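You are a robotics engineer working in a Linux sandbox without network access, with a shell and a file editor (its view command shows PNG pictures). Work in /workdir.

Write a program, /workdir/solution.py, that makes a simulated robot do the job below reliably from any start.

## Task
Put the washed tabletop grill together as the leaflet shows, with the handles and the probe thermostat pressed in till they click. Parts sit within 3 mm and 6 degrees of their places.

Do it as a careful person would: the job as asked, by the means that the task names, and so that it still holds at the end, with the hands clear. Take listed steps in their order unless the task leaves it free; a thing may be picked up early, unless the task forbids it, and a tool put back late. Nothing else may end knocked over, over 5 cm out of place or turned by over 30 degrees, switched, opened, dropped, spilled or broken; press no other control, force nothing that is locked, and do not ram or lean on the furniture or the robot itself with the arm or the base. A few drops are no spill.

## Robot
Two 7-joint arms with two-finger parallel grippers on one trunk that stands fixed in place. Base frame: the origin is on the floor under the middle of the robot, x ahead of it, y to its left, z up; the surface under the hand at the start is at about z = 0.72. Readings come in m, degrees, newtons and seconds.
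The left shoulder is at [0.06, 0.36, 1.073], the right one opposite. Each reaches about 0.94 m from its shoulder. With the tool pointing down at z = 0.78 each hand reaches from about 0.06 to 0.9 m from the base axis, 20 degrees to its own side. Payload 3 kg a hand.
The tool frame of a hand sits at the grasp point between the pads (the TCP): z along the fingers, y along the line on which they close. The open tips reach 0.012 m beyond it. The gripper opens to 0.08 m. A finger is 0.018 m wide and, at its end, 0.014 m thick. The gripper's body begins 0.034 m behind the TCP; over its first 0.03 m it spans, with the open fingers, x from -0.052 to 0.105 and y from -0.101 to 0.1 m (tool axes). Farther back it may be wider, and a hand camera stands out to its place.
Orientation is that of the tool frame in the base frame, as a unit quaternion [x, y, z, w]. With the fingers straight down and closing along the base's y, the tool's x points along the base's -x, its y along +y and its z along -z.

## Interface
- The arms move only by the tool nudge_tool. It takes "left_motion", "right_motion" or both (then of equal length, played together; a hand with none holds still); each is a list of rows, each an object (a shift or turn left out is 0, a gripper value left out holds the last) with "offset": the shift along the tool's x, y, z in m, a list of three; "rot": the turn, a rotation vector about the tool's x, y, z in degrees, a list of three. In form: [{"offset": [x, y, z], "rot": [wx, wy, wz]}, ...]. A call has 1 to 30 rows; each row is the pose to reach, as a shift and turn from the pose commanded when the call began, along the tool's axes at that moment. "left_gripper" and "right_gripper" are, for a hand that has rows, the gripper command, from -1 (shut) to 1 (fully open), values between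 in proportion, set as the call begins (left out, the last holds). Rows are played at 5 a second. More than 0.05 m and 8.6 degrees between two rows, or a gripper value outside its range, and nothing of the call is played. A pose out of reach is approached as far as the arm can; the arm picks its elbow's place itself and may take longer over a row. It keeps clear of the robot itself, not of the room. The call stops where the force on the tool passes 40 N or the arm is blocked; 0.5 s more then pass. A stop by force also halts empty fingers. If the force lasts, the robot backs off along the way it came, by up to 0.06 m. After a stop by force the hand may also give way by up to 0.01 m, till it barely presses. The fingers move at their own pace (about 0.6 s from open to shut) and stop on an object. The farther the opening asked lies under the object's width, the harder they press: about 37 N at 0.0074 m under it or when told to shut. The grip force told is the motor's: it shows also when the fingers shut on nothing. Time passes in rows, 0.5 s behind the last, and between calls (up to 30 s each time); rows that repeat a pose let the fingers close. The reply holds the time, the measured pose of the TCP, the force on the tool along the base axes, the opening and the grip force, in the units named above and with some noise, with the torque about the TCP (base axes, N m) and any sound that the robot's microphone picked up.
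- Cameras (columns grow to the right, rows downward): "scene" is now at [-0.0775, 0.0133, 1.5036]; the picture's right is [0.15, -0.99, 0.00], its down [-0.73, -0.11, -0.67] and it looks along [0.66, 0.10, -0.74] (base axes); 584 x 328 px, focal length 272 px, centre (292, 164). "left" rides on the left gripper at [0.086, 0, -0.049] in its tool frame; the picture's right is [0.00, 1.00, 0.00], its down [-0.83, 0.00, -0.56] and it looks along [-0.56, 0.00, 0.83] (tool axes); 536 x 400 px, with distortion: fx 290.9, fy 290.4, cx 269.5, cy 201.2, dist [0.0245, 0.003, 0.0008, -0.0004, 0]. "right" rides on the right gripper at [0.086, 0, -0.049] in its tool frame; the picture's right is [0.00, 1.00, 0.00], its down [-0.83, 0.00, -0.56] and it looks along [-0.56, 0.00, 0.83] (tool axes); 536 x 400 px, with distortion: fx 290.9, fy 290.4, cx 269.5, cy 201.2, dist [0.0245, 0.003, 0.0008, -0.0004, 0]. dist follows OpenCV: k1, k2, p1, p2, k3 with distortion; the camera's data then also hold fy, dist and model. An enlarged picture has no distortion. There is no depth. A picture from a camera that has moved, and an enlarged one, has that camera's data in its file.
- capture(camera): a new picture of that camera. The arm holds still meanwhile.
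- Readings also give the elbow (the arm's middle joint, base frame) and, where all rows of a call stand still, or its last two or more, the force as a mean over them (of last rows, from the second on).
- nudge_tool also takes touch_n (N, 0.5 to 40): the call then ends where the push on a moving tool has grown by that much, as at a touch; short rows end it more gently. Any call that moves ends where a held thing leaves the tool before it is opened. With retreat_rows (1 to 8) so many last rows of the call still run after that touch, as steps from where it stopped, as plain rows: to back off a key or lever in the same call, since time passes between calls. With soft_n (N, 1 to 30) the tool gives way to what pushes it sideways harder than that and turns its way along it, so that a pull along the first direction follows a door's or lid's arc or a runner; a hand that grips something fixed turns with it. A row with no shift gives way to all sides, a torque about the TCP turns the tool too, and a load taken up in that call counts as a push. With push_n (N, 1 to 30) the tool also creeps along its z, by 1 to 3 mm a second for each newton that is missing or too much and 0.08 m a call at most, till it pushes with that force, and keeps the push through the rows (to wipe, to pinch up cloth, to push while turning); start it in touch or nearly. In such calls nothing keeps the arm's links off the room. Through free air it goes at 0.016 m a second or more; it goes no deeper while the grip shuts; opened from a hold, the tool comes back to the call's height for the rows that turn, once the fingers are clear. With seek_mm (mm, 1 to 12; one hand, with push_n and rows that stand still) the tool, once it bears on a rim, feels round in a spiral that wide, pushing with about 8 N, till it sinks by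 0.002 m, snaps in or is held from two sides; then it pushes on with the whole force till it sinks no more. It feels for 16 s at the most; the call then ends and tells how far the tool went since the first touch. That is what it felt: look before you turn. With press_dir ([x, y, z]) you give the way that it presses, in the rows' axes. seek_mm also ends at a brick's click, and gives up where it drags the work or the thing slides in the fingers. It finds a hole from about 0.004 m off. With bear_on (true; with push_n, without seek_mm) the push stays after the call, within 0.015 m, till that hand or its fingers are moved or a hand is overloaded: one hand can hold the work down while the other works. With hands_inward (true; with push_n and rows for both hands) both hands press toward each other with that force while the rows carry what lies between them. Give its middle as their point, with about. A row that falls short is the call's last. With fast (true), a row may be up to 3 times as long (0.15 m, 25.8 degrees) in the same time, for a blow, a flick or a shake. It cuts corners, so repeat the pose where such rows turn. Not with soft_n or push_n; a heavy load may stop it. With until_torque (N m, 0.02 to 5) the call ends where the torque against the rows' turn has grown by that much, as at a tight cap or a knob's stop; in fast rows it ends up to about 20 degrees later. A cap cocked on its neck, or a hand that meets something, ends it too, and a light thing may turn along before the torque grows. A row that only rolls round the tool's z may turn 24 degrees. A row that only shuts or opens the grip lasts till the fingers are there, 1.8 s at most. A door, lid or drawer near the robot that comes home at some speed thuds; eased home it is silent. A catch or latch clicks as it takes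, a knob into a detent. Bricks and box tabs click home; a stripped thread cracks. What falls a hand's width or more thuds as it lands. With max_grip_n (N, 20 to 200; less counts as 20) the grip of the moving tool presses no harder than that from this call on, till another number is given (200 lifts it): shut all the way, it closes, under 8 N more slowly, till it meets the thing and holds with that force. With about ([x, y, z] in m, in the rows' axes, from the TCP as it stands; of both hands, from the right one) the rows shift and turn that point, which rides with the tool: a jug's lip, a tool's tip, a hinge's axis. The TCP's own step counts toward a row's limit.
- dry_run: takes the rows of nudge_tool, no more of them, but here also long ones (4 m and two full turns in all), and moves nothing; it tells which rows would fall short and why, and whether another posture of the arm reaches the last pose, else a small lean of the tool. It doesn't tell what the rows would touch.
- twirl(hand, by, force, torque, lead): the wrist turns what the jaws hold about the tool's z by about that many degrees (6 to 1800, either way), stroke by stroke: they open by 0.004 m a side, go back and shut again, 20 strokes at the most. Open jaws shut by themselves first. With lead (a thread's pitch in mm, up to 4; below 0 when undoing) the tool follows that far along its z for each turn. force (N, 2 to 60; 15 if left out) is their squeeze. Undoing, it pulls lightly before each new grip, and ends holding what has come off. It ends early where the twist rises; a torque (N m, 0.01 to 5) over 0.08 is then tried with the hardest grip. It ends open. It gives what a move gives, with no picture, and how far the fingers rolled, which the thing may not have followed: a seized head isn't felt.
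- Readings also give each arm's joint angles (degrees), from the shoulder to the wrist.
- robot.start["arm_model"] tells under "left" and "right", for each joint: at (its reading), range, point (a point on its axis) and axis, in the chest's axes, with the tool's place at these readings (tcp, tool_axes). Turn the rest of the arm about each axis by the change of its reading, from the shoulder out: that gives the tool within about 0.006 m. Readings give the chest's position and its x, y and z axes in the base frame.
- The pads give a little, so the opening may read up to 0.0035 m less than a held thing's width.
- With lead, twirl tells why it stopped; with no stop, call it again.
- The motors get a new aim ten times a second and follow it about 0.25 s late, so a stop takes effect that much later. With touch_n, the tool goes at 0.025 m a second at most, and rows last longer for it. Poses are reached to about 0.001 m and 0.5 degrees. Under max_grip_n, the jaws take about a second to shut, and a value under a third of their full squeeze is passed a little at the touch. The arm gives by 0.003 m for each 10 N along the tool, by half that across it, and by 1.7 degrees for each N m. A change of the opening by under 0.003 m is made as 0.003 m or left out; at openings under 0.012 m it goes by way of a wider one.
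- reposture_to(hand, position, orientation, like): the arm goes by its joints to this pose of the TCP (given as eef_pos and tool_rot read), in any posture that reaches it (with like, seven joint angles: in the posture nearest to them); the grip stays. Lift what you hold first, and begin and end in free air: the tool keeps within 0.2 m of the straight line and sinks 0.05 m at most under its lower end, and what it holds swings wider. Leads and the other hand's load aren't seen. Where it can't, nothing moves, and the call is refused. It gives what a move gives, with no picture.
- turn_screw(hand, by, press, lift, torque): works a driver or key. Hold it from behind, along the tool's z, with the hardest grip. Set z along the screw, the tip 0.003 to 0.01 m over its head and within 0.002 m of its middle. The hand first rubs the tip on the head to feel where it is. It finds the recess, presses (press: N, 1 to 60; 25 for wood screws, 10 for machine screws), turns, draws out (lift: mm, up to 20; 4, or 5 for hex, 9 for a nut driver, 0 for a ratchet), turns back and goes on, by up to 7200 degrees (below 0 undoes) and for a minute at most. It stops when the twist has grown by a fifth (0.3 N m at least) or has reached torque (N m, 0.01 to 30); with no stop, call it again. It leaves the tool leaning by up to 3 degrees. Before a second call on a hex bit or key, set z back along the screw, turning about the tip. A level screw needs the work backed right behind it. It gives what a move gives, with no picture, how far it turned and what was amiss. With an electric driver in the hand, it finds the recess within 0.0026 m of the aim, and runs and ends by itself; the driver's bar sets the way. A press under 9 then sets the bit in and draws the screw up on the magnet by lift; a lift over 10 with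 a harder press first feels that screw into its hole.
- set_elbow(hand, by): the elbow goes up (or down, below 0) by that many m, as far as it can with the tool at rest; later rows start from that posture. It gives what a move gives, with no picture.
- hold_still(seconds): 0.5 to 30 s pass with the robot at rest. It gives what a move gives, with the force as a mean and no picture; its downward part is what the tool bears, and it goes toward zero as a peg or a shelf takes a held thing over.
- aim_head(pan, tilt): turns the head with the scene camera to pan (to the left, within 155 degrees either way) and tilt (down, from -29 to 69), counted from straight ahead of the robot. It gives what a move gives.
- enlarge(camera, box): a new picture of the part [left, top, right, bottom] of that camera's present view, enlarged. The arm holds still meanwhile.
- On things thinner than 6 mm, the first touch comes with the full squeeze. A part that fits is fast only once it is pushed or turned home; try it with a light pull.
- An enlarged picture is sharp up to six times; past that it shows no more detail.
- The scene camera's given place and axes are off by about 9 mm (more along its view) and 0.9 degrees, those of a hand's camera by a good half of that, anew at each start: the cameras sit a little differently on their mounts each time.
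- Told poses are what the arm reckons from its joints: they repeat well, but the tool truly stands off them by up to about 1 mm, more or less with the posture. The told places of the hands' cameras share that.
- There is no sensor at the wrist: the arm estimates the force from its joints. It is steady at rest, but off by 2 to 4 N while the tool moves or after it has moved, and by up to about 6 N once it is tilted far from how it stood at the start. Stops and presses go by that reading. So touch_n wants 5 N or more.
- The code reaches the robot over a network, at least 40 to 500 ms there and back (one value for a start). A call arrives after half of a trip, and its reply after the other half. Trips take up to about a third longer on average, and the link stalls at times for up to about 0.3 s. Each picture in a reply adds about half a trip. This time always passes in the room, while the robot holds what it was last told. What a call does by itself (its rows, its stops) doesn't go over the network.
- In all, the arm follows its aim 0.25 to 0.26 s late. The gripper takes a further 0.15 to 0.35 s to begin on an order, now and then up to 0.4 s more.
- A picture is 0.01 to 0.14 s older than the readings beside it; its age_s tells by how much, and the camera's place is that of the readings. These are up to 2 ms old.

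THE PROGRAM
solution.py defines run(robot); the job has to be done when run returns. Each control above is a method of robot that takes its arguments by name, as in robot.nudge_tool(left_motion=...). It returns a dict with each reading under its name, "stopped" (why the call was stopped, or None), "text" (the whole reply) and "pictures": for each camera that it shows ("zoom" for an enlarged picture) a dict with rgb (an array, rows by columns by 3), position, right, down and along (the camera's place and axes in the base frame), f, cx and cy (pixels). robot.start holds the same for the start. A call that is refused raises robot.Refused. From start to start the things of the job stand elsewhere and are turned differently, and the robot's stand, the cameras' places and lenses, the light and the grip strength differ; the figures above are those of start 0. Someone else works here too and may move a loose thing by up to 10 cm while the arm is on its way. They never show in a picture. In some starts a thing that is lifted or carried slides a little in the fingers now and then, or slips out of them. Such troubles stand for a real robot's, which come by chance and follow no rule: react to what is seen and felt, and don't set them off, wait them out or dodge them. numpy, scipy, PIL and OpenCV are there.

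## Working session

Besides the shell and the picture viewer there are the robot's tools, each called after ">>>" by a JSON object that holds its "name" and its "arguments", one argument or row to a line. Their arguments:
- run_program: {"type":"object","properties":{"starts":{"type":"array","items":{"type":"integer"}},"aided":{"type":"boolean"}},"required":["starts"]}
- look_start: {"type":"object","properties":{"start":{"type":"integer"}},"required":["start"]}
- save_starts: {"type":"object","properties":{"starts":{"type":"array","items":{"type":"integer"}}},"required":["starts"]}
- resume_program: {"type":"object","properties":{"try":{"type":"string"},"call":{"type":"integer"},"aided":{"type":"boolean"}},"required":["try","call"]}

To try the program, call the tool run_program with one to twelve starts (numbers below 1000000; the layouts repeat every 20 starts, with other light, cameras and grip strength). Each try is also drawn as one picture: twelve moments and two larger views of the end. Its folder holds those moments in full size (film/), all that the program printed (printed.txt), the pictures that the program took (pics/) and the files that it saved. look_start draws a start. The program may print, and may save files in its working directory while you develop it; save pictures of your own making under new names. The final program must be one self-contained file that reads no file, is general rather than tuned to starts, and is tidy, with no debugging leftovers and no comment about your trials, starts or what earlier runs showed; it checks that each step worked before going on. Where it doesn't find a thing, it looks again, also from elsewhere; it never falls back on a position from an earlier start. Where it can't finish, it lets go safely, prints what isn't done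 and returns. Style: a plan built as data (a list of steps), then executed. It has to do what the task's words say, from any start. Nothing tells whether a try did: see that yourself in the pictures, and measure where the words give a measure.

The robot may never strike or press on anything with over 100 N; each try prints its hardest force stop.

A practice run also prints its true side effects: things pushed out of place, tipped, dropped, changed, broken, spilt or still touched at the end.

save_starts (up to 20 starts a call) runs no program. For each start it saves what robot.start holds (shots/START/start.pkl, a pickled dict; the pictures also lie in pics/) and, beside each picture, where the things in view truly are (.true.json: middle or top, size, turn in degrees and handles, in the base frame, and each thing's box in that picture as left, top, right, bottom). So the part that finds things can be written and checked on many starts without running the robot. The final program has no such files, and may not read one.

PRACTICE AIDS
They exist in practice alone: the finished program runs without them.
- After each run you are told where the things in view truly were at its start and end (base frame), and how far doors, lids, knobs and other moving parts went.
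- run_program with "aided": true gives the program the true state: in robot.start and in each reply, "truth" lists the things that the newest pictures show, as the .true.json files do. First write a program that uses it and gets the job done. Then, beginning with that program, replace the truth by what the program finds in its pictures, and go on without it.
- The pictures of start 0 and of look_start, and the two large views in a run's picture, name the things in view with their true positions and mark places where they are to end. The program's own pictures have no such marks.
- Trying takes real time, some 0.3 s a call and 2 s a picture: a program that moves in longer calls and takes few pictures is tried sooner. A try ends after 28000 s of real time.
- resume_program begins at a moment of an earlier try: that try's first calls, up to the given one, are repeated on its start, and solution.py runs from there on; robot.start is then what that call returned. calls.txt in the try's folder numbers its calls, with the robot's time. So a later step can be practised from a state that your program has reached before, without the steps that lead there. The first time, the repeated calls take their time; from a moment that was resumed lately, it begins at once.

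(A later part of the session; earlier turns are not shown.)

```bash
cd /workdir && ls runs/010_start10 | head -20; grep -c . runs/010_start10/log.txt; cut -c1-230 runs/010_start10/log.txt | sed -n 1,140p
```

```text
calls.txt
f001_calibrate_cameras_housing.pkl
f002_take_chute.jpg
f002_take_chute.pkl
f003_follow_housing_housing.pkl
f004_close_view_housing.pkl
f005_line_up_chute.jpg
f005_line_up_chute.pkl
f006_follow_housing_housing.pkl
f007_close_view_housing.pkl
f008_is_seated_chute.jpg
f008_is_seated_chute.pkl
f009_take_reflector.jpg
f009_take_reflector.pkl
f010_follow_housing_housing.pkl
f011_close_view_housing.pkl
f012_line_up_reflector.jpg
f012_line_up_reflector.pkl
f013_follow_housing_housing.pkl
f014_close_view_housing.pkl
492
   #1 t2 r go<travel<park n8 g80.0  err [ 0.1  0.4  0.1 -0.   0.  -0. ] F [-0.5  0.  -0.4] gap 80.0 q  
   #2 t4 l go<travel<park n8 g80.0  err [ 0.8  0.1 -0.2 -0.   0.  -0. ] F [-0.8  1.2  0.6] gap 80.0 q  
   #5 t9 l go<travel<look n11 g80.0  err [-0.7  0.   0.9 -0.  -0.1 -0.2] F [ 0.3 -1.1  0.1] gap 80.0 q [13 28  5 90 -2 82  2] 
   #8 t13 l go<travel<look n9 g80.0  err [-0.5  0.4 -0.9  0.   0.   0.2] F [ 0.2 -1.   0.9] gap 80.0 q [ 20  12   2 115   4  55  52] 
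   #10 t18 l go<travel<look n16 g80.0  err [-0.3 -0.3  0.1  0.2 -0.  -0.1] F [ 0.5 -0.8  1.5] gap 80.0 q [  3  13   7 117  -2  51 -66] 
   #12 t21 l go<travel<look n10 g80.0  err [-0.2  0.4 -0.   0.3 -0.1 -0.1] F [ 0.5 -0.7 -0.3] gap 80.0 q [  -1   28   14   94   -8   59 -122] 
   #14 t27 l go<travel<travel n20 g80.0  err [-0.8  1.2  1.7  0.2 -0.1  0.1] F [ 1.8 -0.3  0.2] gap 80.0 q [-18 -27   2 154   1  53 -17] 
   #15 t28 l go<travel<travel n3   err [ 0.5 -0.1 -0.5  0.2 -0.1  0.2] F [ 0.2 -1.8  0. ] gap 80.0 q  
   #16 t32 r go<travel<look n17 g80.0  err [-0.1 -0.4 -0.1  0.  -0.1 -0.1] F [-0.3  0.   0.6] gap 80.0 q [ 34  49  18  61 -10  75  58] 
   #19 t38 r go<travel<look n16 g80.0  err [ 0.7 -0.4 -0.5  0.1 -0.3 -0.1] F [-0.3  0.9 -0.7] gap 80.0 q [ 18  51  30  61 -24  73 -56] 
   #21 t42 r go<travel<look n10 g80.0  err [-0.1  0.9  0.7  0.2  0.2  0.3] F [ 0.  -1.   1.1] gap 80.0 q [ 17  29  26 104 -18  41  12] 
   #23 t44 r go<travel<look n6 g80.0  err [ 0.8 -0.  -0.1 -0.2  0.  -0.1] F [-0.3 -0.4  1.3] gap 80.0 q  
   #25 t50 r go<travel<park n16 g80.0  err [ 0.1  0.9 -2.6  0.2 -0.1 -0.1] F [ 0.2 -1.1  1.2] gap 80.0 q [ -6 -28  -9 154  -6  54 -11] 
   #26 t51 r go<travel<park n3   err [-0.2 -0.6  0.3  0.2 -0.1 -0.1] F [-0.3  1.   0. ] gap 80.0 q  
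  FIT f001_calibrate_cameras_housing 0.94/1428  moved [-0.1 -0.   0.1 -0.   0.  -0. ] in housing [-7.8  6.6  4.2  0.1  0.1 -0.1]
   #28 t54 l go<travel<look n7 g80.0  err [ 0.6  0.8  0.2 -0.1  0.  -0. ] F [-2.2 -0.5 -0.4] gap 80.0 q  
   #30 t58 l go<travel<look n12 g80.0  err [ 0.1  0.4 -0.3  0.2  0.3 -0.3] F [-0.3 -2.   1.1] gap 80.0 q [-25  18   5 104 -17  57 -85] 
  RECOGNISE cooking plate [array([-69.2, 374.6,   6.8,  -0.2,  -0.2,  -0.4])] missing 0 3s
  RECOGNISE heat reflector [array([110. , 372.8,   6.3,   0.3,   0.1,  -0.2])] missing 0 4s
   #32 t68 l go<travel<look n13 g80.0  err [-0.4 -0.8 -1.3 -0.2 -0.2 -0.1] F [ 0.2 -0.6  1.8] gap 80.0 q [ 10  63  11  45 -20  79 -53] 
   #34 t74 l go<travel<look n21 g80.0  err [-0.8  0.2 -0.3  0.  -0.1 -0.1] F [0.  0.  1.1] gap 80.0 q [13 61  1 50 12 71 85] 
  RECOGNISE long splash guard [array([197.4, -46.2,   4.9,   4.1,  -2.6, -89.6])] missing 0 2s
  RECOGNISE sloped splash guard [array([147.2, -46.3,   5.5,   3.1,  -2.7, -90. ]), array([173.1, -48.2,   3.1,   2.2,  -4.9, -90. ])] missing 0 8s
   #36 t87 l go<travel<travel n14 g80.0  err [-0.7  1.  -0.1  0.  -0.1  0.1] F [-1.1 -0.5 -0.2] gap 80.0 q [ -8 -27  -8 154  -4  53 -12] 
   #37 t90 r go<travel<look n12 g80.0  err [-1.4 -0.4 -1.3 -0.4  0.3  0.3] F [ 0.  -1.  -0.2] gap 80.0 q [16 27 10 97  2 68 25] 
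   #39 t94 r go<travel<look n12 g80.0  err [ 0.1 -0.2 -0.3 -0.  -0.  -0.1] F [-1.6 -0.3 -0.6] gap 80.0 q [ 11  28  16  95 -18  67 -41] 
  RECOGNISE grease cup [array([-132.7, -341.7,    4.4,   -3.6,   -5.8, -137.5])] missing 0 3s
  RECOGNISE probe thermostat [array([ -95.7, -234.4,    6.5,    2.4,   -0.5,   -0.2])] missing 0 4s
  RECOGNISE heating element [array([  91.3, -366.4,    7.6,   -1.6,    2.6,  -85.6])] missing 0 5s
  RECOGNISE bun warmer [] missing 1 2s
  RECOGNISE carrying handle [array([  39.6, -247.1,    7.1,    0.6,   -0.6,  -90.1]), array([  39.9, -357.4,    6.5,   -0.8,   -0.7,   89.9])] missing 0 2s
  RECOGNISE grease chute [array([ -16.5, -393.5,    6.4,   -1.8,    1. ,   -0.1])] missing 0 2s
  RECOGNISE insulator [array([  -1. , -301.7,    7. ,   -1.2,   -0.6,    3.6]), array([ -16.3, -344.6,    6.8,   -1.2,    0.1,   -3.9]), array([ -15.9, -215.6,    6.9,   -0.2,   -0.6,    3.6]), array([ -16. , -258.8,    6.8,   -1.
   #41 t118 r go<travel<look n12 g80.0  err [-0.2  0.1  0.  -0.  -0.3 -0. ] F [ 0.2 -0.7  0.6] gap 80.0 q [  2  14   4 113   1  65   6] 
   #43 t121 r go<travel<look n12 g80.0  err [ 0.3  0.3  0.2 -0.4  0.3  0.1] F [-0.5 -0.2  0.1] gap 80.0 q [ -3  17   8 110 -16  59 -61] 
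  RECOGNISE bun warmer [array([  31.3, -502.3,    5.2,    2. ,    0.8,   66.4])] missing 0 2s
STEP 0 grease chute call 44 t 121 real 176
 TAKE grease chute right hold 0 slack 0 at [ -16.5 -393.5    6.4   -1.8    1.    -0.1] to [-89.   0.  38.   0.   0.   0.]
   #45 t126 r go<travel<take n7 g28  err [-1.  -0.2 -0.2  0.  -0.  -0.3] F [ 0.5 -0.7  0.3] gap 28.0 q  
  FIT f002_take_chute 0.77/204  moved [ 0.2  0.9  0.3  1.5 -0.7  0.1] in housing [ -16.3 -392.6    6.6   -0.3    0.3   -0. ]
   #47 t128 r go<take<take n4   err [ 0.1 -0.2 -0.3  0.   0.1 -0. ] F [-0.6 -0.3  0.6] gap 28.0 q  
   #48 t130 r go<feel<take n9  {'touch_n': 7} err [-0.3  0.   0.8  0.   0.1 -0. ] F [-0.6 -0.6  1.2] gap 28.0 q [  0  40  12 112 -16  30 -66] 
   #49 t133 r go<feel<take n8  {'touch_n': 5} err [ 0.3 -0.5  0.   0.  -0.3  0.3] F [ 0.8 -1.2  0.4] gap 28.0 q  
   #50 t134 r go<settle<take n3   err [-0.4  0.9 -0.1  0.   0.1 -0. ] F [-0.3 -2.1  1.4] gap 28.0 q  
   #51 t135 r go<settle<take n3   err [ 0.8 -0.5 -0.3  0.   0.1 -0. ] F [ 0.8 -0.3  1.3] gap 28.0 q  
   #52 t136 r go<settle<take n3   err [-0.2 -0.4 -0.3  0.   0.1 -0. ] F [0.1 0.4 0.4] gap 28.0 q  
   #53 t138 r set_gap<take<take n4 g0  err [0.2 0.7 0.  0.  0.  0. ] F [ 0.  -0.7  1.5] gap 17.2 q  
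   #54 t140 r go<take<take n7   err [-0.  -0.4  0.4  0.   0.   0. ] F [ 0.7 -0.1  0.1] gap 17.2 q  
   #55 t142 r go<travel<put n4   err [ 0.6  0.6  0.1 -0.   0.   0. ] F [-0.8 -0.1 -0.7] gap 17.2 q  
   #56 t145 r go<travel<put n11   err [-0.8  0.4 -1.6  0.1 -0.  -0.5] F [-0.6 -0.3 -0.9] gap 17.2 q [ 32  52  18  78 -18  53 -36] 
   #57 t146 r go<travel<put n3   err [ 0.2 -0.5  0.5  0.1 -0.   0.6] F [ 0.7  0.6 -0.2] gap 17.2 q  
  FIT f003_follow_housing_housing 0.88/521  moved [-0. -0. -0. -0.  0. -0.] in housing [-0. -0. -0. -0.  0. -0.]
  FIT f004_close_view_housing 0.79/66  moved [ 0.3  1.3 -0.5  0.   0.   0. ] in housing [ 0.3  1.3 -0.5  0.   0.   0. ]
  FIT f005_line_up_chute 0.82/152 0.82/151 0.00/0 moved [ 0.2 -0.3 -1.   0.4 -0.3 -0. ] in housing [-87.8  -0.8  69.    0.4  -0.4  -0.6]
   #60 t149 r go<line_up<put n3   err [ 0.3 -0.3  0.  -0.2 -0.4  0. ] F [ 0.7 -0.7 -1.2] gap 17.2 q  
   #61 t150 r go<settle<line_up n3   err [-0.1  0.2 -0.3 -0.1  0.2  0. ] F [ 0.9 -0.8  0.8] gap 17.2 q  
   #62 t151 r go<settle<line_up n3   err [-0.2  0.7 -0.4 -0.1  0.2  0. ] F [ 0.9 -0.8  0.7] gap 17.2 q  
   #63 t153 r go<settle<line_up n3   err [-0.5 -0.4  0.7 -0.1  0.2  0. ] F [ 1.5 -1.7 -0.6] gap 17.2 q  
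   #64 t156 r go<feel<put n13  {'touch_n': 8} err [ 0.1 -0.1 -0.3 -0.1 -0.3 -0.5] F [-1.2  0.  -0.3] gap 17.2 q [ 33  56  17  76 -18  52 -36] 
   #65 t158 r set_gap<put<do n4 g28  err [0. 0. 0. 0. 0. 0.] F [-1.2  0.   0.1] gap 28.0 q  
   #66 t160 r go<put<do n6   err [0.3 0.1 0.2 0.  0.  0. ] F [-0.9 -0.3 -0.9] gap 28.0 q  
  FIT f006_follow_housing_housing 0.87/722  moved [-0.  0. -0. -0. -0.  0.] in housing [-0.  0. -0. -0. -0.  0.]
  FIT f007_close_view_housing 0.89/60  moved [ 0.1 -0.  -0.6 -0.  -0.  -0. ] in housing [ 0.1 -0.  -0.6 -0.  -0.  -0. ]
  FIT f008_is_seated_chute 0.91/175 0.91/175 0.00/0 moved [ 0.5  1.3  1.5 -0.4  0.7  0.5] in housing [-88.5   1.3  39.5  -0.4   0.7   0.5]
STEP 1 heat reflector call 68 t 160 real 228
 TAKE heat reflector left hold 3 slack 0 at [110.  372.8   6.3   0.3   0.1  -0.2] to [ 0.   0.  38.2  0.   0.   0. ]
   #69 t165 r go<travel<travel n17 g80.0  err [ 4.4  0.9 -0.7 -0.  -0.1  0.1] F [-0.5 -2.2 -0.4] gap 80.0 q [-10 -28  -6 155  -4  53 -13] 
   #70 t166 r go<travel<travel n3   err [-1.   0.7 -0.4  0.1  0.   0.1] F [-1.2 -0.8  0.9] gap 80.0 q  
   #71 t170 l go<travel<take n14 g20  err [-0.9 -0.3  1.7  0.3  0.1  0.1] F [0.3 0.3 0.6] gap 20.0 q [ -14   54    0   77    0   50 -104] 
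   #72 t171 l go<travel<take n3   err [ 0.5  0.5 -1.  -0.1 -0.1 -0. ] F [ 1.  -0.1  1. ] gap 20.0 q  
  FIT f009_take_reflector 0.91/369  moved [-0.7 -0.9  0.1 -0.3 -0.3 -0.3] in housing [109.2 371.9   6.4  -0.   -0.2  -0.4]
   #74 t173 l go<take<take n4   err [ 0.3  0.2  0.6 -0.2  0.2  0.2] F [ 0.6 -0.8 -0.6] gap 20.0 q  
   #75 t174 l go<settle<take n3   err [-0.6  0.3  0.1  0.1 -0.1 -0.1] F [ 0.8 -0.2  0.2] gap 20.0 q  
   #76 t176 l go<settle<take n3   err [ 0.3 -0.7 -0.4  0.1 -0.1 -0.1] F [ 0.7 -0.5 -0.2] gap 20.0 q  
   #77 t177 l go<settle<take n3   err [ 0.5  0.3 -0.2  0.1 -0.1 -0.1] F [-0.6 -0.2 -0.2] gap 20.0 q  
   #78 t179 l go<feel<take n9  {'touch_n': 7} err [-0.8  0.3  0.5  0.2  0.3 -0.1] F [ 0.3 -0.5  0.7] gap 20.0 q [ -14   59    0   75    0   46 -104] 
   #79 t182 l go<feel<take n9  {'touch_n': 5} err [ 0.1 -0.3 -0.7 -0.2  0.1  0.4] F [-0.7 -1.  -0.8] gap 20.0 q [ -14   60    0   75    0   45 -104] 
   #80 t183 l go<settle<take n3   err [ 0.2 -0.3  0.6 -0.2  0.1 -0.3] F [-1.  -1.6  0. ] gap 20.0 q  
   #81 t184 l go<settle<take n3   err [ 0.2 -0.1 -0.1  0.1  0.   0.1] F [ 1.8 -0.2  2.4] gap 20.0 q  
   #82 t186 l set_gap<take<take n4 g0  err [-0.  -0.1 -0.1  0.   0.   0. ] F [ 0.6 -1.4  1.7] gap 3.6 q  
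   #83 t188 l go<take<take n7   err [0.2 0.5 0.4 0.  0.  0. ] F [-0.6 -0.4 -2.6] gap 3.6 q  
   #84 t190 l go<travel<put n4   err [ 0.1 -0.  -0.2 -0.  -0.  -0. ] F [-0.7 -0.6 -3.1] gap 3.6 q  
   #85 t194 l go<travel<put n15   err [-0.3  0.4 -1.2  0.1 -0.4  0.3] F [-1.  -0.6 -2.4] gap 3.6 q [ 15  36   3 107  -2  37 -71] 
   #86 t195 l go<travel<put n3   err [-0.2  0.1 -0.1 -0.3  0.2 -0.3] F [ 0.9 -1.4 -2. ] gap 3.6 q  
  FIT f010_follow_housing_housing 0.89/818  moved [ 0.1  0.   0.  -0.   0.   0. ] in housing [ 0.1  0.   0.  -0.   0.   0. ]
  FIT f011_close_view_housing 0.66/20  moved [-0.3 -0.   0.2 -0.   0.  -0. ] in housing [-0.3 -0.   0.2 -0.   0.  -0. ]
  FIT f012_line_up_reflector 0.84/615 0.81/115 0.84/500 moved [-0.4  2.1  0.9 -0.2 -0.1 -0. ] in housing [-0.2  1.2 71.   0.1 -0.4  0.3]
   #89 t197 l go<line_up<put n3   err [-0.  -0.3  0.2  0.2  0.  -0.3] F [ 1.  -0.9 -2.7] gap 3.6 q  
   #90 t199 l go<settle<line_up n3   err [ 0.1 -0.3 -0.2  0.2 -0.1  0.2] F [-1.   0.5 -1.7] gap 3.6 q  
   #91 t200 l go<settle<line_up n3   err [ 0.4  0.7 -0.4 -0.2  0.   0.2] F [ 0.  -0.3 -0.1] gap 3.6 q  
   #92 t201 l go<settle<line_up n3   err [-0.4 -0.4  0.4  0.2 -0.1  0.2] F [ 0.5  0.  -2.2] gap 3.6 q  
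   #93 t206 l go<feel<put n21  {'touch_n': 8} err [-0.1  0.3 -7.3 -0.2 -0.1 -0.2] F [-1.3 -0.3  0. ] gap 3.6 q [ 15  41   3 106  -4  33 -69] stopped in row 20 (left hand): the force on the tool changed by as much as was asked; the
   #94 t208 l set_gap<put<do n4 g20  err [-0.2 -0.9  0.2  0.1  0.1  0. ] F [-0.8 -0.3  1.4] gap 20.0 q  
   #95 t210 l go<put<do n6   err [0.4 0.  0.8 0.  0.  0. ] F [ 0.9 -1.3 -0.3] gap 20.0 q  
  FIT f013_follow_housing_housing 0.88/1042  moved [-0. -0. -0.  0. -0. -0.] in housing [-0. -0. -0.  0. -0. -0.]
  FIT f014_close_view_housing 0.95/450  moved [-0.8 -1.8  0.2  0.  -0.   0. ] in housing [-0.8 -1.8  0.2  0.  -0.   0. ]
  FIT f015_is_seated_reflector 0.88/654 0.89/365 0.89/288 moved [-0.1 -0.7  0.  -0.1  0.1  0.3] in housing [-0.  -0.6 38.2 -0.1  0.1  0.3]
STEP 2 insulator call 97 t 210 real 299
 TAKE insulator left hold 0 slack 0 at [ -15.8 -215.6    6.9   -0.2   -0.6    3.6] to [55.  95.  39.5  0.   0.   0. ]
   #98 t224 l go<travel<take n14 g26  err [ 0.4 -0.5 -0.3 -0.2  0.2  0.3] F [ 0.8 -1.  -0.8] gap 25.6 q [ 44  50 -11  84  11  47  32] 
  FIT f016_take_insulator 0.96/111  moved [ 0.3 -0.2 -0.4  0.1  0.6 -0. ] in housing [ -15.5 -215.7    6.5   -0.1   -0.     3.6]
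   #100 t226 l go<take<take n4   err [-1.4  0.6 -0.4  0.3 -0.4 -0.4] F [ 0.  -1.5  0.8] gap 25.6 q  
   #101 t227 l go<settle<take n3   err [ 0.2  0.4  0.4 -0.2  0.1 -0.3] F [ 0.1 -0.3 -0.1] gap 25.6 q  
   #102 t228 l go<settle<take n3   err [ 0.3 -0.9  0.1 -0.2  0.1  0.2] F [1.  0.7 0. ] gap 25.6 q  
   #103 t230 l go<settle<take n3   err [0.4 0.5 0.1 0.2 0.  0.2] F [ 0.6 -2.9  1.1] gap 25.6 q  
   #104 t232 l go<feel<take n8  {'touch_n': 7} err [-0.5 -0.4 -0.5  0.4  0.   0.2] F [-0.5 -0.1  0.1] gap 25.6 q  
   #105 t235 l go<feel<take n10  {'touch_n': 5} err [-0.2  0.3 -0.3 -0.2  0.1 -0.3] F [ 1.2 -0.6  1.6] gap 25.6 q [ 44  56 -12  81  14  44  32] 
   #106 t236 l go<settle<take n3   err [-0.1  0.2  0.6 -0.2 -0.3 -0.3] F [-0.3 -1.8  0.4] gap 25.6 q  
   #107 t237 l go<settle<take n3   err [ 0.8 -0.8 -0.3  0.4  0.2  0.2] F [ 1.  -0.7  1.8] gap 25.6 q  
   #108 t239 l go<settle<take n3   err [-0.1  0.3 -0.4 -0.2  0.1  0.2] F [-1.7 -1.1  1.4] gap 25.6 q  
   #109 t240 l set_gap<take<take n4 g0  err [-0.  -0.   0.1  0.   0.   0. ] F [-1.8 -1.   1.5] gap 16.8 q  
   #110 t243 l go<take<take n7   err [-0.5  0.3  0.4  0.   0.   0. ] F [ 0.4 -0.4  0.7] gap 16.8 q  
   #111 t244 l go<travel<put n4   err [ 1.3  0.3 -0.2 -0.  -0.  -0. ] F [ 0.6 -0.1 -0.2] gap 16.8 q  
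   #112 t247 l go<travel<put n10   err [ 0.2 -0.2  0.2 -0.2 -0.1 -0.4] F [-0.3 -2.   0.8] gap 16.8 q [ 22  40 -15  99  14  43   1] 
   #113 t248 l go<travel<put n3   err [ 0.2  0.5  0.1  0.3 -0.1  0. ] F [-0.2 -1.7  1.1] gap 16.8 q  
  FIT f017_follow_housing_housing 0.93/1052  moved [-0.  0. -0.  0.  0.  0.] in housing [-0.  0. -0.  0.  0.  0.]
  FIT f018_close_view_housing 0.86/163  moved [ 0.6 -0.7  0.  -0.   0.  -0.1] in housing [ 0.6 -0.7  0.  -0.   0.  -0.1]
  FIT f019_line_up_insulator 0.76/82 0.76/82 0.00/0 moved [ 0.3 -0.2 -0.7 -0.1 -0.3 -0. ] in housing [54.1 95.5 67.1 -0.3 -0.4 -0. ]
   #116 t250 l go<line_up<put n3   err [ 0.1 -0.3 -0.3 -0.1  0.1 -0. ] F [-0.7 -0.6  1.2] gap 16.8 q  
   #117 t252 l go<settle<line_up n3   err [ 0.1 -0.2 -0.2 -0.1  0.1 -0. ] F [-0.5 -0.5  1.1] gap 16.8 q  
   #118 t253 l go<settle<line_up n3   err [-0.  -0.5  0.4  0.1 -0.2  0.4] F [0.6 0.  0.9] gap 16.8 q  
   #119 t254 l go<settle<line_up n3   err [-0.   0.7 -0.5  0.1 -0.2 -0.1] F [ 0.3 -0.5 -0.8] gap 16.8 q  
   #120 t257 l go<feel<put n12  {'touch_n': 8} err [-0.7 -0.1  0.3 -0.2  0.1 -0.1] F [ 0.2 -0.9  1.6] gap 16.8 q [ 21  44 -14  97  15  41   0] 
   #121 t259 l set_gap<put<do n4 g26  err [ 0.   0.  -0.1  0.   0.   0. ] F [ 0.1 -1.   2. ] gap 26.0 q  
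   #122 t261 l go<put<do n6   err [ 0.3 -0.1  0.2  0.   0.   0. ] F [-0.7 -0.9 -0.7] gap 26.0 q  
  FIT f020_follow_housing_housing 0.93/1222  moved [-0.  0. -0.  0.  0. -0.] in housing [-0.  0. -0.  0.  0. -0.]
  FIT f021_close_view_housing 0.86/207  moved [ 0.5 -0.6 -0.1 -0.  -0.  -0. ] in housing [ 0.5 -0.6 -0.1 -0.  -0.  -0. ]
  FIT f022_is_seated_insulator 0.95/220 0.95/112 0.94/108 moved [-0.5  0.2  1.1  0.   0.   0. ] in housing [54.5 95.2 40.6  0.   0.   0. ]
STEP 3 insulator call 124 t 261 real 382
 TAKE insulator left hold 0 slack 0 at [ -15.9 -258.8    6.8   -1.    -0.2   -3.9] to [ 55.  -95.   39.5   0.    0.    0. ]
   #125 t274 l go<travel<take n11 g26  err [ 1.4 -1.1 -0.5 -0.   0.1 -0.1] F [1.9 0.  0.3] gap 26.0 q [44 54 -9 76 11 50 28] 
  FIT f023_take_insulator 0.97/111  moved [ 0.5  0.2 -0.2  0.9  0.2  0. ] in housing [ -15.4 -258.7    6.6   -0.1   -0.1   -3.9]
   #127 t275 l go<take<take n4   err [-0.7  1.1 -0.2  0.1  0.1 -0.1] F [-0.3  0.5  0.1] gap 26.0 q  
   #128 t277 l go<settle<take n3   err [-0.1 -0.   0.7 -0.1 -0.2  0.3] F [1.1 0.9 0.7] gap 26.0 q  
   #129 t278 l go<settle<take n3   err [-0.1 -0.3 -0.9 -0.1 -0.2  0.3] F [-0.9  0.   0.2] gap 26.0 q  
   #130 t279 l go<settle<take n3   err [ 0.3  0.4  0.7  0.   0.3 -0.3] F [-0.3 -2.3  1.1] gap 26.0 q  
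   #131 t282 l go<feel<take n8  {'touch_n': 7} err [ 0.3 -0.  -0.2  0.   0.3 -0.3] F [ 1.3 -1.1  0.4] gap 26.0 q  
   #132 t284 l go<feel<take n9  {'touch_n': 5} err [-0.2 -0.2  0.4  0.3 -0.3  0.2] F [ 0.1 -0.9  1.6] gap 26.0 q [44 61 -9 72 10 48 28] 
   #133 t285 l go<settle<take n3   err [-0.2 -0.4  0.4 -0.2 -0.1  0.2] F [-1.  -2.4  1.1] gap 26.0 q  
   #134 t287 l go<settle<take n3   err [ 0.2  0.7 -0.7 -0.2 -0.   0.2] F [-1.5  0.1  1.1] gap 26.0 q  
```

```bash
cd /workdir && awk '/^STEP 6/,0' runs/010_start10/log.txt | grep -v "settle\|travel\|follow_housing" | sed 's/  */ /g; s/stopped in row/ST/; s/the force on the tool changed by as much as was asked/touch/; s/ q \[[^]]*\]//' | cut -c1-190 | head -150
```

```text
STEP 6 heating element call 207 t 409 real 608
 TAKE heating element right hold 0 slack 0 at [ 91.5 -366.4 7.6 -1.6 2.6 -85.6] to [ 0. -74. 39.5 0. 0. 0. ]
 FIT f044_take_element 0.78/421 moved [ 1.4 1.5 -1.6 0.4 -0.7 0.2] in housing [ 93. -367.7 5.9 -1.8 1.7 -85.4]
 #211 t419 r go<take<take n4 err [-0.1 0.3 -0.3 0.2 -0.2 -0.1] F [-0.5 -0.9 0.9] gap 53.6 q 
 #215 t425 r go<feel<take n9 {'touch_n': 7} err [ 0.1 0.1 0.5 0.3 -0.1 -0.1] F [0.2 0.6 1.1] gap 53.6 
 #216 t428 r go<feel<take n9 {'touch_n': 5} err [ 0.1 -0. -0.2 -0.3 -0.1 -0.1] F [ 0.4 -1.4 1.4] gap 53.6 
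 #220 t434 r set_gap<take<take n4 g0 err [-0. 0. 0.3 -0.5 -0. -0.1] F [ 0.2 -0.3 2.3] gap 44.0 q 
 #221 t436 r go<take<take n7 err [-0. 0.3 -0.1 -0. 0.1 0. ] F [-0.5 -1. -0.4] gap 44.0 q 
 FIT f046_close_view_housing 0.74/36 moved [ 0.1 1. 0.2 0. -0. 0. ] in housing [ 0.1 1. 0.2 0. -0. 0. ]
 FIT f047_line_up_element 0.71/342 0.45/139 0.87/203 moved [ 0. -0.4 -0.6 -0.9 0.6 -0.1] in housing [ 0.3 -74.6 68.8 -1. 0.6 -0.2]
 #227 t445 r go<line_up<put n3 err [-0. 0.1 -0.2 0.1 0.3 0.2] F [ 0.6 -1.8 -0.3] gap 44.0 q 
 #231 t454 r go<feel<put n20 {'touch_n': 8} err [-0.6 -0.1 -6. -0. -0. 0.1] F [-0.1 -1. -1. ] gap 44.0 ST 18 (right hand): touch; the commanded pose now 
 #232 t455 r set_gap<put<do n4 g54 err [ 0.2 -1. -0.2 0. 0. 0. ] F [-0.3 -0.8 0.6] gap 54.0 q 
 #233 t457 r go<put<do n6 err [-0.1 0.6 -0. 0. 0. 0. ] F [0.5 0.3 0.6] gap 54.0 q 
 FIT f049_close_view_housing 0.54/24 moved [-0.1 -0. -0.2 -0. 0. 0. ] in housing [-0.1 -0. -0.2 -0. 0. 0. ]
 FIT f050_is_seated_element 0.65/675 0.53/406 0.84/269 moved [ 0.7 0.5 1.1 -0.5 0.9 0.5] in housing [ 0.7 -73.5 40.6 -0.5 0.9 0.5]
STEP 7 cooking plate call 235 t 457 real 682
 TAKE cooking plate left hold 0 slack 0 at [-69.3 374.5 6.8 -0.2 -0.2 -0.4] to [ 0. 0. 55.5 0. 0. 0. ]
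 FIT f051_take_plate 0.89/372 moved [-0.6 -1. -0.8 0.2 0.2 -0. ] in housing [-70. 373.6 6.1 0. 0. -0.4]
 #239 t468 l go<take<take n4 err [ 0.7 0.2 -0.5 0. 0.1 -0.2] F [-0.1 -2.1 1.1] gap 13.6 q 
 #243 t474 l go<feel<take n8 {'touch_n': 7} err [ 0.1 0.3 -0.5 -0.1 0.1 0.3] F [-0.9 -1.4 1.2] gap 13.6 q 
 #244 t477 l go<feel<take n15 {'touch_n': 5} err [-0.2 0.1 -6.5 0. -0. 0.3] F [ 0.2 -0.3 1.8] gap 13.6 ST 11 (left hand): touch; the commanded pose now l
 #245 t478 l go<take<take n3 err [ 0.1 -0.2 0.1 -0.2 0.2 -0. ] F [ 0.9 -1.2 1.1] gap 13.6 q 
 #246 t480 l set_gap<take<take n4 g0 err [ 0. 0.1 0.2 -0.5 -0. -0.1] F [-1. -1.7 0.5] gap 6.0 q 
 #247 t482 l go<take<take n7 err [0.2 0.6 0.1 0.3 0.1 0.1] F [-0.2 -0.4 -6.4] gap 6.0 q 
 FIT f053_close_view_housing 0.72/102 moved [-1. 0. -0.5 -0. 0. -0. ] in housing [-1. 0. -0.5 -0. 0. -0. ]
 FIT f054_line_up_plate 0.86/766 0.82/93 0.86/673 moved [-0.7 2.1 0.6 0. 1.1 0.1] in housing [ 0.5 1.4 78.2 -0.1 1.4 0.3]
 #252 t490 l go<line_up<put n3 err [-0.6 0.8 -0.1 0.3 0.3 0. ] F [-1.2 0.3 -5.5] gap 6.0 q 
 #256 t498 l go<feel<put n16 {'touch_n': 8} err [-0.2 -1.2 -6.9 0. 0.1 0.1] F [ 1.4 -1.6 -4.1] gap 5.6 ST 14 (left hand): touch; the commanded pose now l
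 #257 t500 l set_gap<put<do n4 g14 err [ 0.9 -0.9 0.1 -0.1 -0.1 -0.5] F [-0.3 -2.5 1.4] gap 13.6 q 
 #258 t502 l go<put<do n6 err [-0.4 0. 0.6 0. 0. 0. ] F [-1.8 -0.8 -0.9] gap 13.6 q 
 FIT f056_close_view_housing 0.68/163 moved [-0.7 -0. 0.1 -0. 0. -0. ] in housing [-0.7 -0. 0.1 -0. 0. -0. ]
 FIT f057_is_seated_plate 0.79/1103 0.62/356 0.89/747 moved [-1.2 -0.8 1.4 -0. 0.1 0.3] in housing [-1. -0.9 56.9 -0. 0.1 0.3]
STEP 8 carrying handle call 260 t 502 real 739
 TAKE carrying handle left hold 0 slack 0 at [ 39.8 -247. 7.1 0.6 -0.6 -90.1] to [ 0. 153. 38. 0. 0. 0.]
 FIT f058_take_handle 0.89/111 moved [ 1.9 -1. -1.1 -0.6 0.7 0. ] in housing [ 38.8 -248.9 6. 0.7 0.4 -90.1]
 #263 t507 l go<take<take n4 err [-0.2 -0.1 -0.7 0.3 0.2 -0.1] F [-1. 0.7 1.6] gap 25.6 q 
 #267 t513 l go<feel<take n8 {'touch_n': 7} err [ 0.1 -0. -0.1 0.1 -0.4 -0.1] F [ 0.2 -0.4 1.5] gap 25.6 q 
 #268 t516 l go<feel<take n9 {'touch_n': 5} err [-0.1 0.4 0.1 -0.4 -0.3 -0. ] F [ 0.2 -0.3 1.6] gap 25.6 
 #272 t521 l set_gap<take<take n4 g0 err [ 0.1 -0.1 -0.1 0. -0.5 -0. ] F [ 1. -2. 1.2] gap 15.2 q 
 #273 t524 l go<take<take n7 err [-0.3 0.2 0.8 0. 0. 0. ] F [-1.1 -1.5 -1.1] gap 15.2 q 
 FIT f060_close_view_housing 0.66/78 moved [-0.8 -0.8 0.2 -0. 0. -0. ] in housing [-0.8 -0.8 0.2 -0. 0. -0. ]
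 FIT f061_line_up_handle 0.65/131 0.56/68 0.75/63 moved [ 0.9 -0.2 0.5 -0.1 -2.1 0.3] in housing [ -0.4 153.2 60.5 3.2 -0.5 179.9]
 #279 t532 l go<line_up<put n4 err [-0. -0.3 0.3 -0.1 0. 0.1] F [ 1.3 -2.2 1.2] gap 15.6 q 
 #283 t539 l go<feel<put n17 {'touch_n': 8} err [ 0.3 -0.3 -15.9 -0.1 -0.1 0.1] F [-0.7 -0.3 -0.3] gap 15.6 ST 9 (left hand): touch; the commanded pose now li
 #284 SOUND ['heard: snap']
 #284 t543 l go<feel<put n18 {'touch_n': 30} err [ 1. -0.5 -13.2 -0.1 0. 0.1] F [-1. -1.2 2.4] gap 15.6 ST 17 (left hand): touch; the commanded pose now l
 #285 t545 l set_gap<put<do n4 g26 err [-1. 0.1 1. 0. 0. 0. ] F [ 0.1 -0.6 1.3] gap 26.4 q 
 #286 t547 l go<put<do n6 err [-0.2 0.6 -0.3 0. 0. 0. ] F [ 0.2 -1.6 1.2] gap 26.4 q 
 FIT f063_close_view_housing 0.75/117 moved [-0.5 -0.9 0.4 -0. 0. -0. ] in housing [-0.5 -0.9 0.4 -0. 0. -0. ]
 FIT f064_is_seated_handle 0.69/210 0.80/96 0.59/114 moved [ 1.4 0.2 -0.5 0.6 -1. -0.1] in housing [ -1.2 152.8 37.5 1.5 1. 179.9]
STEP 9 carrying handle call 288 t 547 real 814
 TAKE carrying handle right hold 0 slack 0 at [ 40. -357.5 6.6 -0.8 -0.7 89.9] to [ 0. -153. 38. 0. 0. 0.]
 FIT f065_take_handle 0.82/111 moved [ 2.6 1. -0.9 1.1 -0.5 0.1] in housing [ 39. -354.9 5.6 0.5 -0.2 89.9]
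 #293 t560 r go<take<take n4 err [ 0.6 -0.3 0. 0.3 0.4 0.1] F [-0.7 -0.4 0.4] gap 26.4 q 
 #295 t564 r go<feel<take n9 {'touch_n': 7} err [-0.2 -0.1 0.1 -0.1 0. -0.4] F [-1.8 -1.1 0.7] gap 26.4 
 #296 t566 r go<feel<take n9 {'touch_n': 5} err [-0.4 -0. -0. -0.1 0. 0.1] F [-0.3 0.1 1.7] gap 26.4 
 #297 t568 r set_gap<take<take n4 g0 err [-0. 0. -0.1 0. 0. 0. ] F [-0.4 0.2 1.8] gap 15.6 q 
 #298 t570 r go<take<take n7 err [ 0.7 -0.3 -0.1 0. 0. 0. ] F [0.1 0.6 0.9] gap 15.6 q 
 FIT f067_close_view_housing 0.78/80 moved [-1.5 0.8 -0.4 0. 0. 0. ] in housing [-1.5 0.8 -0.4 0. 0. 0. ]
 FIT f068_line_up_handle 0.57/157 0.66/99 0.43/58 moved [-2.1 -0.5 -1.1 -0.3 2.3 -0.1] in housing [ 3.8 -152.2 59.3 4.1 0.6 -179.9]
 #304 t579 r go<line_up<put n4 err [-0. 0.5 0.3 0. -0.3 0.5] F [-0.3 -0.8 0.7] gap 15.6 q 
 FIT f070_close_view_housing 0.70/87 moved [-1.6 0.5 -0.2 0. 0. 0. ] in housing [-1.6 0.5 -0.2 0. 0. 0. ]
 FIT f071_line_up_handle 0.59/150 0.72/89 0.40/61 moved [-0.1 0. 0.3 0.1 -0.1 -0. ] in housing [ 0.6 -152.2 60.1 -0.4 -0.1 -179.9]
 #310 t585 r go<line_up<put n3 err [ 0.1 0.3 -0.9 -0.1 -0.4 -0. ] F [ 0.5 -0.3 0.5] gap 15.6 q 
 #314 t592 r go<feel<put n16 {'touch_n': 8} err [ -0.4 0.1 -14.1 -0.1 0.2 0.2] F [-0.5 -0.5 1. ] gap 15.6 ST 11 (right hand): touch; the commanded pose now 
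 #315 SOUND ['heard: snap']
 #315 t596 r go<feel<put n17 {'touch_n': 30} err [ -1.6 0.6 -12.1 -0.1 0.4 0.3] F [-14.5 -11.8 23.5] gap 15.6 
 #316 t600 r set_gap<put<do n4 g26 err [-0.1 0.1 0. 0.1 0.1 -0. ] F [-0.2 -1.7 0.7] gap 26.4 q 
 #317 t601 r go<put<do n6 err [ 2.1 -1.2 12.4 -0.1 -0.8 0. ] F [-0.4 -0.8 1.5] gap 26.4 q 
 FIT f073_close_view_housing 0.91/133 moved [-1.3 0.9 -0.1 0. 0. 0. ] in housing [-1.3 0.9 -0.1 0. 0. 0. ]
 FIT f074_is_seated_handle 0.75/196 0.91/97 0.59/99 moved [ 2.8 -0.4 -0.9 -0.4 -1. -0.1] in housing [ -2.9 -152.7 37.1 1.6 -0.7 179.9]
STEP 10 sloped splash guard call 319 t 601 real 907
 TAKE sloped splash guard left hold 0 slack 0 at [147.3 -46.4 5.6 3.1 -2.8 -90. ] to [ 5. 129. 42. 0. 0. 0.]
 FIT f075_take_guard 0.95/197 moved [-0.2 -0.7 0. -0.3 0.4 0.1] in housing [146.5 -46.2 5.6 3.1 -2.2 -89.9]
 #324 t616 l go<take<take n4 err [ 0.5 0.6 0.1 -0.1 -0. 0.2] F [ 0.2 -1. 0. ] gap 10.0 q 
 #327 t620 l go<feel<take n8 {'touch_n': 7} err [ 0.2 0.4 -0.6 -0.1 -0. 0.2] F [0.8 0. 1.9] gap 10.0 q 
 #328 t623 l go<feel<take n10 {'touch_n': 5} err [-0.4 -0.4 -0. 0.4 -0. 0.1] F [0.7 0.7 2.3] gap 10.0 
 #332 t629 l set_gap<take<take n4 g0 err [ 0.1 0.3 -0.2 -0.2 0.2 0. ] F [ 1.8 -0.9 0.6] gap 1.6 q 
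 #333 t631 l go<take<take n7 err [-0.1 -0.5 -0.3 0.2 -0.2 -0. ] F [ 0.8 -2. -0.4] gap 1.6 q 
 FIT f077_close_view_housing 0.70/107 moved [ 0.9 -0.6 0.2 -0. -0. -0. ] in housing [ 0.9 -0.6 0.2 -0. -0. -0. ]
 FIT f078_line_up_guard 0.93/160 0.91/108 0.99/52 moved [ 0.6 -0.2 -0.9 -0.1 -1. 0.1] in housing [ 5.2 129.2 70.4 -0.1 -1.2 0.3]
 #339 t641 l go<line_up<put n3 err [-0.3 0.2 -0.4 -0. 0.1 0.1] F [ 1.1 0.1 -0.5] gap 1.6 q 
 #343 t649 l go<feel<put n20 {'touch_n': 8} err [-1.1 -0.4 -9. -0. -0.1 0.1] F [0.5 1.2 0.9] gap 1.6 ST 18 (left hand): touch; the commanded pose now l
 #344 t651 l set_gap<put<do n4 g10 err [ 0.9 -0. 0.2 0. 0. 0. ] F [-0.9 0.7 2.7] gap 9.2 q 
 #345 t653 l go<put<do n6 err [-0.3 0. 0.5 0. 0. 0. ] F [-0.3 -1. 0.2] gap 9.2 q 
 FIT f080_close_view_housing 0.41/141 moved [ 0.4 -0.7 0.4 -0. -0. -0. ] in housing [ 0.4 -0.7 0.4 -0. -0. -0. ]
 FIT f081_is_seated_guard 0.85/344 0.85/190 0.86/154 moved [-1.2 -0.9 3.9 -3.2 -0.4 -0.1] in housing [ 3.9 128.1 45.9 -3.2 -0.4 -0.1]
STEP 11 sloped splash guard call 347 t 653 real 973
 TAKE sloped splash guard left hold 0 slack -4 at [173.3 -48.4 3.2 2.1 -4.9 -90. ] to [ 5. -129. 42. 0. 0. 0.]
 FIT f082_take_guard 0.91/195 moved [ 0.9 -1.3 0.2 -0.4 1.1 -0. ] in housing [171.9 -49.2 3.3 2.7 -3.8 -90. ]
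 #350 t659 l go<take<take n4 err [ 0.4 -0.6 -0. -0.1 0. -0.1] F [1.2 0.3 0.7] gap 9.2 q 
 #353 t664 l go<feel<take n8 {'touch_n': 7} err [-0.1 -0.4 -0. -0.1 0. -0.1] F [-0.6 -0.5 2.3] gap 9.2 q 
 #354 t667 l go<feel<take n9 {'touch_n': 5} err [ 0.1 -0.3 0. 0.4 -0.1 -0.1] F [ 0.5 -0.3 1.7] gap 9.2 
 #358 t672 l set_gap<take<take n4 g0 err [ 0. -0.7 0.4 0.2 -0.4 -0. ] F [-1.7 0.1 0.3] gap 1.6 q 
 #359 t674 l go<take<take n7 err [-0.6 0.9 -0.6 -0.2 -0.1 -0.1] F [ 0.8 -0.9 -2.5] gap 1.6 q 
 FIT f084_close_view_housing 0.63/108 moved [-0. -0.6 0.1 -0. -0. -0. ] in housing [-0. -0.6 0.1 -0. -0. -0. ]
 FIT f085_line_up_guard 0.94/155 0.96/99 0.88/56 moved [-0.2 -0.2 -3.1 -0.1 -1.7 0. ] in housing [ 4.3 -128.2 69.2 0.1 -1.6 0.2]
 #365 t684 l go<line_up<put n3 err [ 1.1 0.1 1.2 0.4 -0.4 -0.2] F [ 0.7 -0.3 -0.1] gap 1.2 q 
 #369 t691 l go<feel<put n20 {'touch_n': 8} err [ 1.7 -1.2 -22.1 -0.2 -0.3 -0.2] F [-2. 0.3 2. ] gap 1.2 ST 11 (left hand): touch; the commanded pose now l
 #370 t693 l set_gap<put<do n4 g10 err [-0.8 0.4 -0. 0. 0. 0. ] F [0.6 0. 0.7] gap 10.4 q 
 #371 t695 l go<put<do n6 err [-0.2 0.8 0.5 -0. 0.1 0. ] F [-1.2 0.8 -2. ] gap 10.4 q 
 FIT f087_close_view_housing 0.79/168 moved [ 0. -0.9 -0. -0. -0. -0. ] in housing [ 0. -0.9 -0. -0. -0. -0. ]
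 FIT f088_is_seated_guard 0.95/369 0.98/200 0.90/169 moved [-1.7 -0. 2.6 0.1 0.3 -0.2] in housing [ 3.3 -129. 44.6 0.1 0.3 -0.3]
STEP 12 long splash guard call 373 t 695 real 1027
 TAKE long splash guard left hold 2 slack -8 at [197.4 -46.3 4.9 4.1 -2.6 -89.6] to [89. 0. 42. 0. 0. 90.]
 FIT f089_take_guard 0.90/180 moved [ 0.2 0.5 0.1 0.5 -0.1 -0.2] in housing [197.9 -46.5 5.1 4.4 -3. -89.8]
 #376 t701 l go<take<take n4 err [-0.8 0.3 -0.4 0.2 0.1 -0.2] F [ 1.7 1.2 -0.9] gap 10.4 q 
 #380 t707 l go<feel<take n8 {'touch_n': 7} err [ 0. 0.1 -0.5 -0.1 0.2 -0.2] F [-1.2 0.8 -0.6] gap 10.4 q 
 #381 t710 l go<feel<take n10 {'touch_n': 5} err [-1.1 0.3 -0.2 -0.1 0.1 0.3] F [ 0.4 -0.6 1.9] gap 10.4 
 #385 t716 l set_gap<take<take n4 g0 err [-0. -0.3 -0.6 0.2 0. -0. ] F [-1. 0.5 1.1] gap 1.6 q 
 #386 t718 l go<take<take n7 err [ 0. -0.3 0.5 -0.2 -0. 0. ] F [ 1.6 0.7 -2. ] gap 1.6 q 
 FIT f091_close_view_housing 0.92/126 moved [-0.2 0.2 -0.4 0. 0. -0. ] in housing [-0.2 0.2 -0.4 0. 0. -0. ]
 FIT f092_line_up_guard 0.94/175 0.97/56 0.93/119 moved [-1.7 0.6 -1.5 0.5 -0.5 0.1] in housing [ 89.6 0.6 71.3 0. -0.9 -89.9]
 #393 t727 l go<line_up<put n3 err [ 0.5 0.7 -0.2 0. -0.1 -0.1] F [ 0. 0.3 -0.3] gap 1.6 q 
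 #397 t735 l go<feel<put n21 {'touch_n': 8} err [ -3.5 0.1 -13.2 0.1 -0. -0.1] F [-0.7 0.9 0.5] gap 1.6 ST 16 (left hand): touch; the commanded pose now l
 #398 t736 l set_gap<put<do n4 g10 err [-0.2 -0.6 0.3 0. 0. 0. ] F [-0.1 0.4 1. ] gap 9.2 q 
 #399 t738 l go<put<do n6 err [-0.1 -0.3 0.2 0. 0. 0. ] F [-0.3 1.3 -0.6] gap 9.2 q 
 FIT f094_close_view_housing 0.50/129 moved [-3.1 0.1 0. 0. 0.1 -0. ] in housing [-3.1 0.1 0. 0. 0.1 -0. ]
 FIT f095_is_seated_guard 0.73/364 0.38/138 0.87/227 moved [ 1. 1.9 4.1 -1.2 0.3 0.1] in housing [ 90.9 -1. 46.1 -0.8 1.2 -89.9]
STEP 13 bun warmer call 401 t 738 real 1090
 TAKE bun warmer right hold 12 slack 0 at [ 31.1 -502.3 5.3 2. 0.8 66.3] to [43. 0. 94. 0. 0. 0.]
 FIT f096_take_warmer 0.78/406 moved [-0.9 -0.2 -2.1 0.4 -0.3 -0.1] in housing [ 31.1 -501.4 3.2 -1. 1.6 -113.7]
 #405 t752 r go<take<take n4 err [-0.7 -0.4 -0. 0.4 0.1 0.2] F [-0.2 -1.3 2.4] gap 53.6 q 
 #409 t758 r go<feel<take n8 {'touch_n': 7} err [ 0.1 -0.2 -0.3 -0. -0.1 0. ] F [ 1.3 -0.8 2.4] gap 53.6 q 
 #410 t760 r go<feel<take n9 {'touch_n': 5} err [ 0.3 0.4 0. -0. -0.1 0. ] F [-1. -0.9 1.8] gap 53.6 
 #414 t766 r set_gap<take<take n4 g0 err [ 0.1 0.1 -0.1 -0.1 0.1 -0.1] F [-0.8 -2. 2. ] gap 45.6 q 
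 #415 t768 r go<take<take n7 err [ 0.3 0. 0.2 0.1 -0. 0.1] F [-0.8 1.2 0. ] gap 45.6 q 
 FIT f098_close_view_housing 0.03/1 moved [ 0. -0. -0. -0. -0. -0.] in housing [ 0. -0. -0. -0. -0. -0.]
 FIT f099_line_up_warmer 0.75/449 0.73/140 0.76/309 moved [ 0.3 0.5 -0.4 0.3 -0.3 0.5] in housing [ 43.2 -0.3 122. -0.5 -0.4 -179.4]
 #421 t778 r go<line_up<put n3 err [ 0.4 -0.3 0.9 0.1 0.3 -0.1] F [-0.7 -1.3 1.4] gap 45.6 q 
 #425 t786 r go<feel<put n19 {'touch_n': 8} err [-2.5 -0.3 -7.7 -0.2 -0.1 -0. ] F [-0.7 -0.5 3.8] gap 45.6 ST 18 (right hand): touch; the commanded pose now 
 #426 t788 r set_gap<put<do n4 g54 err [-0.1 -0.1 -0.1 0. 0. 0. ] F [-0.6 0. 1.7] gap 53.6 q 
 #427 t790 r go<put<do n6 err [0.4 0. 0.7 0. 0. 0. ] F [-0.4 -1.1 2.9] gap 53.6 q 
 FIT f101_close_view_housing 0.20/6 moved [ 0.3 0.3 0.2 0. -0. -0. ] in housing [ 0.3 0.3 0.2 0. -0. -0. ]
 FIT f102_is_seated_warmer 0.85/897 0.90/404 0.82/493 moved [-0.7 -2.2 1.8 -0.2 0.3 0.1] in housing [ 43.7 2.1 95.8 0.5 0.2 -179.9]
STEP 14 grease cup call 429 t 790 real 1164
Traceback (most recent call last):
 File "solution.py", line 1568, in run
 _run(robot)
 ~~~~^^^^^^^
 File "solution.py", line 1469, in run
 job.do(kind, seat)
 ~~~~~~^^^^^^^^^^^^
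 File "solution.py", line 1554, in do
 return _do(s,kind,seat)
 File "solution.py", line 1430, in do
 raise Trouble("no hand can bring the %s to its place" % kind.name)
<run_path>.Trouble: no hand can bring the grease cup to its place
```

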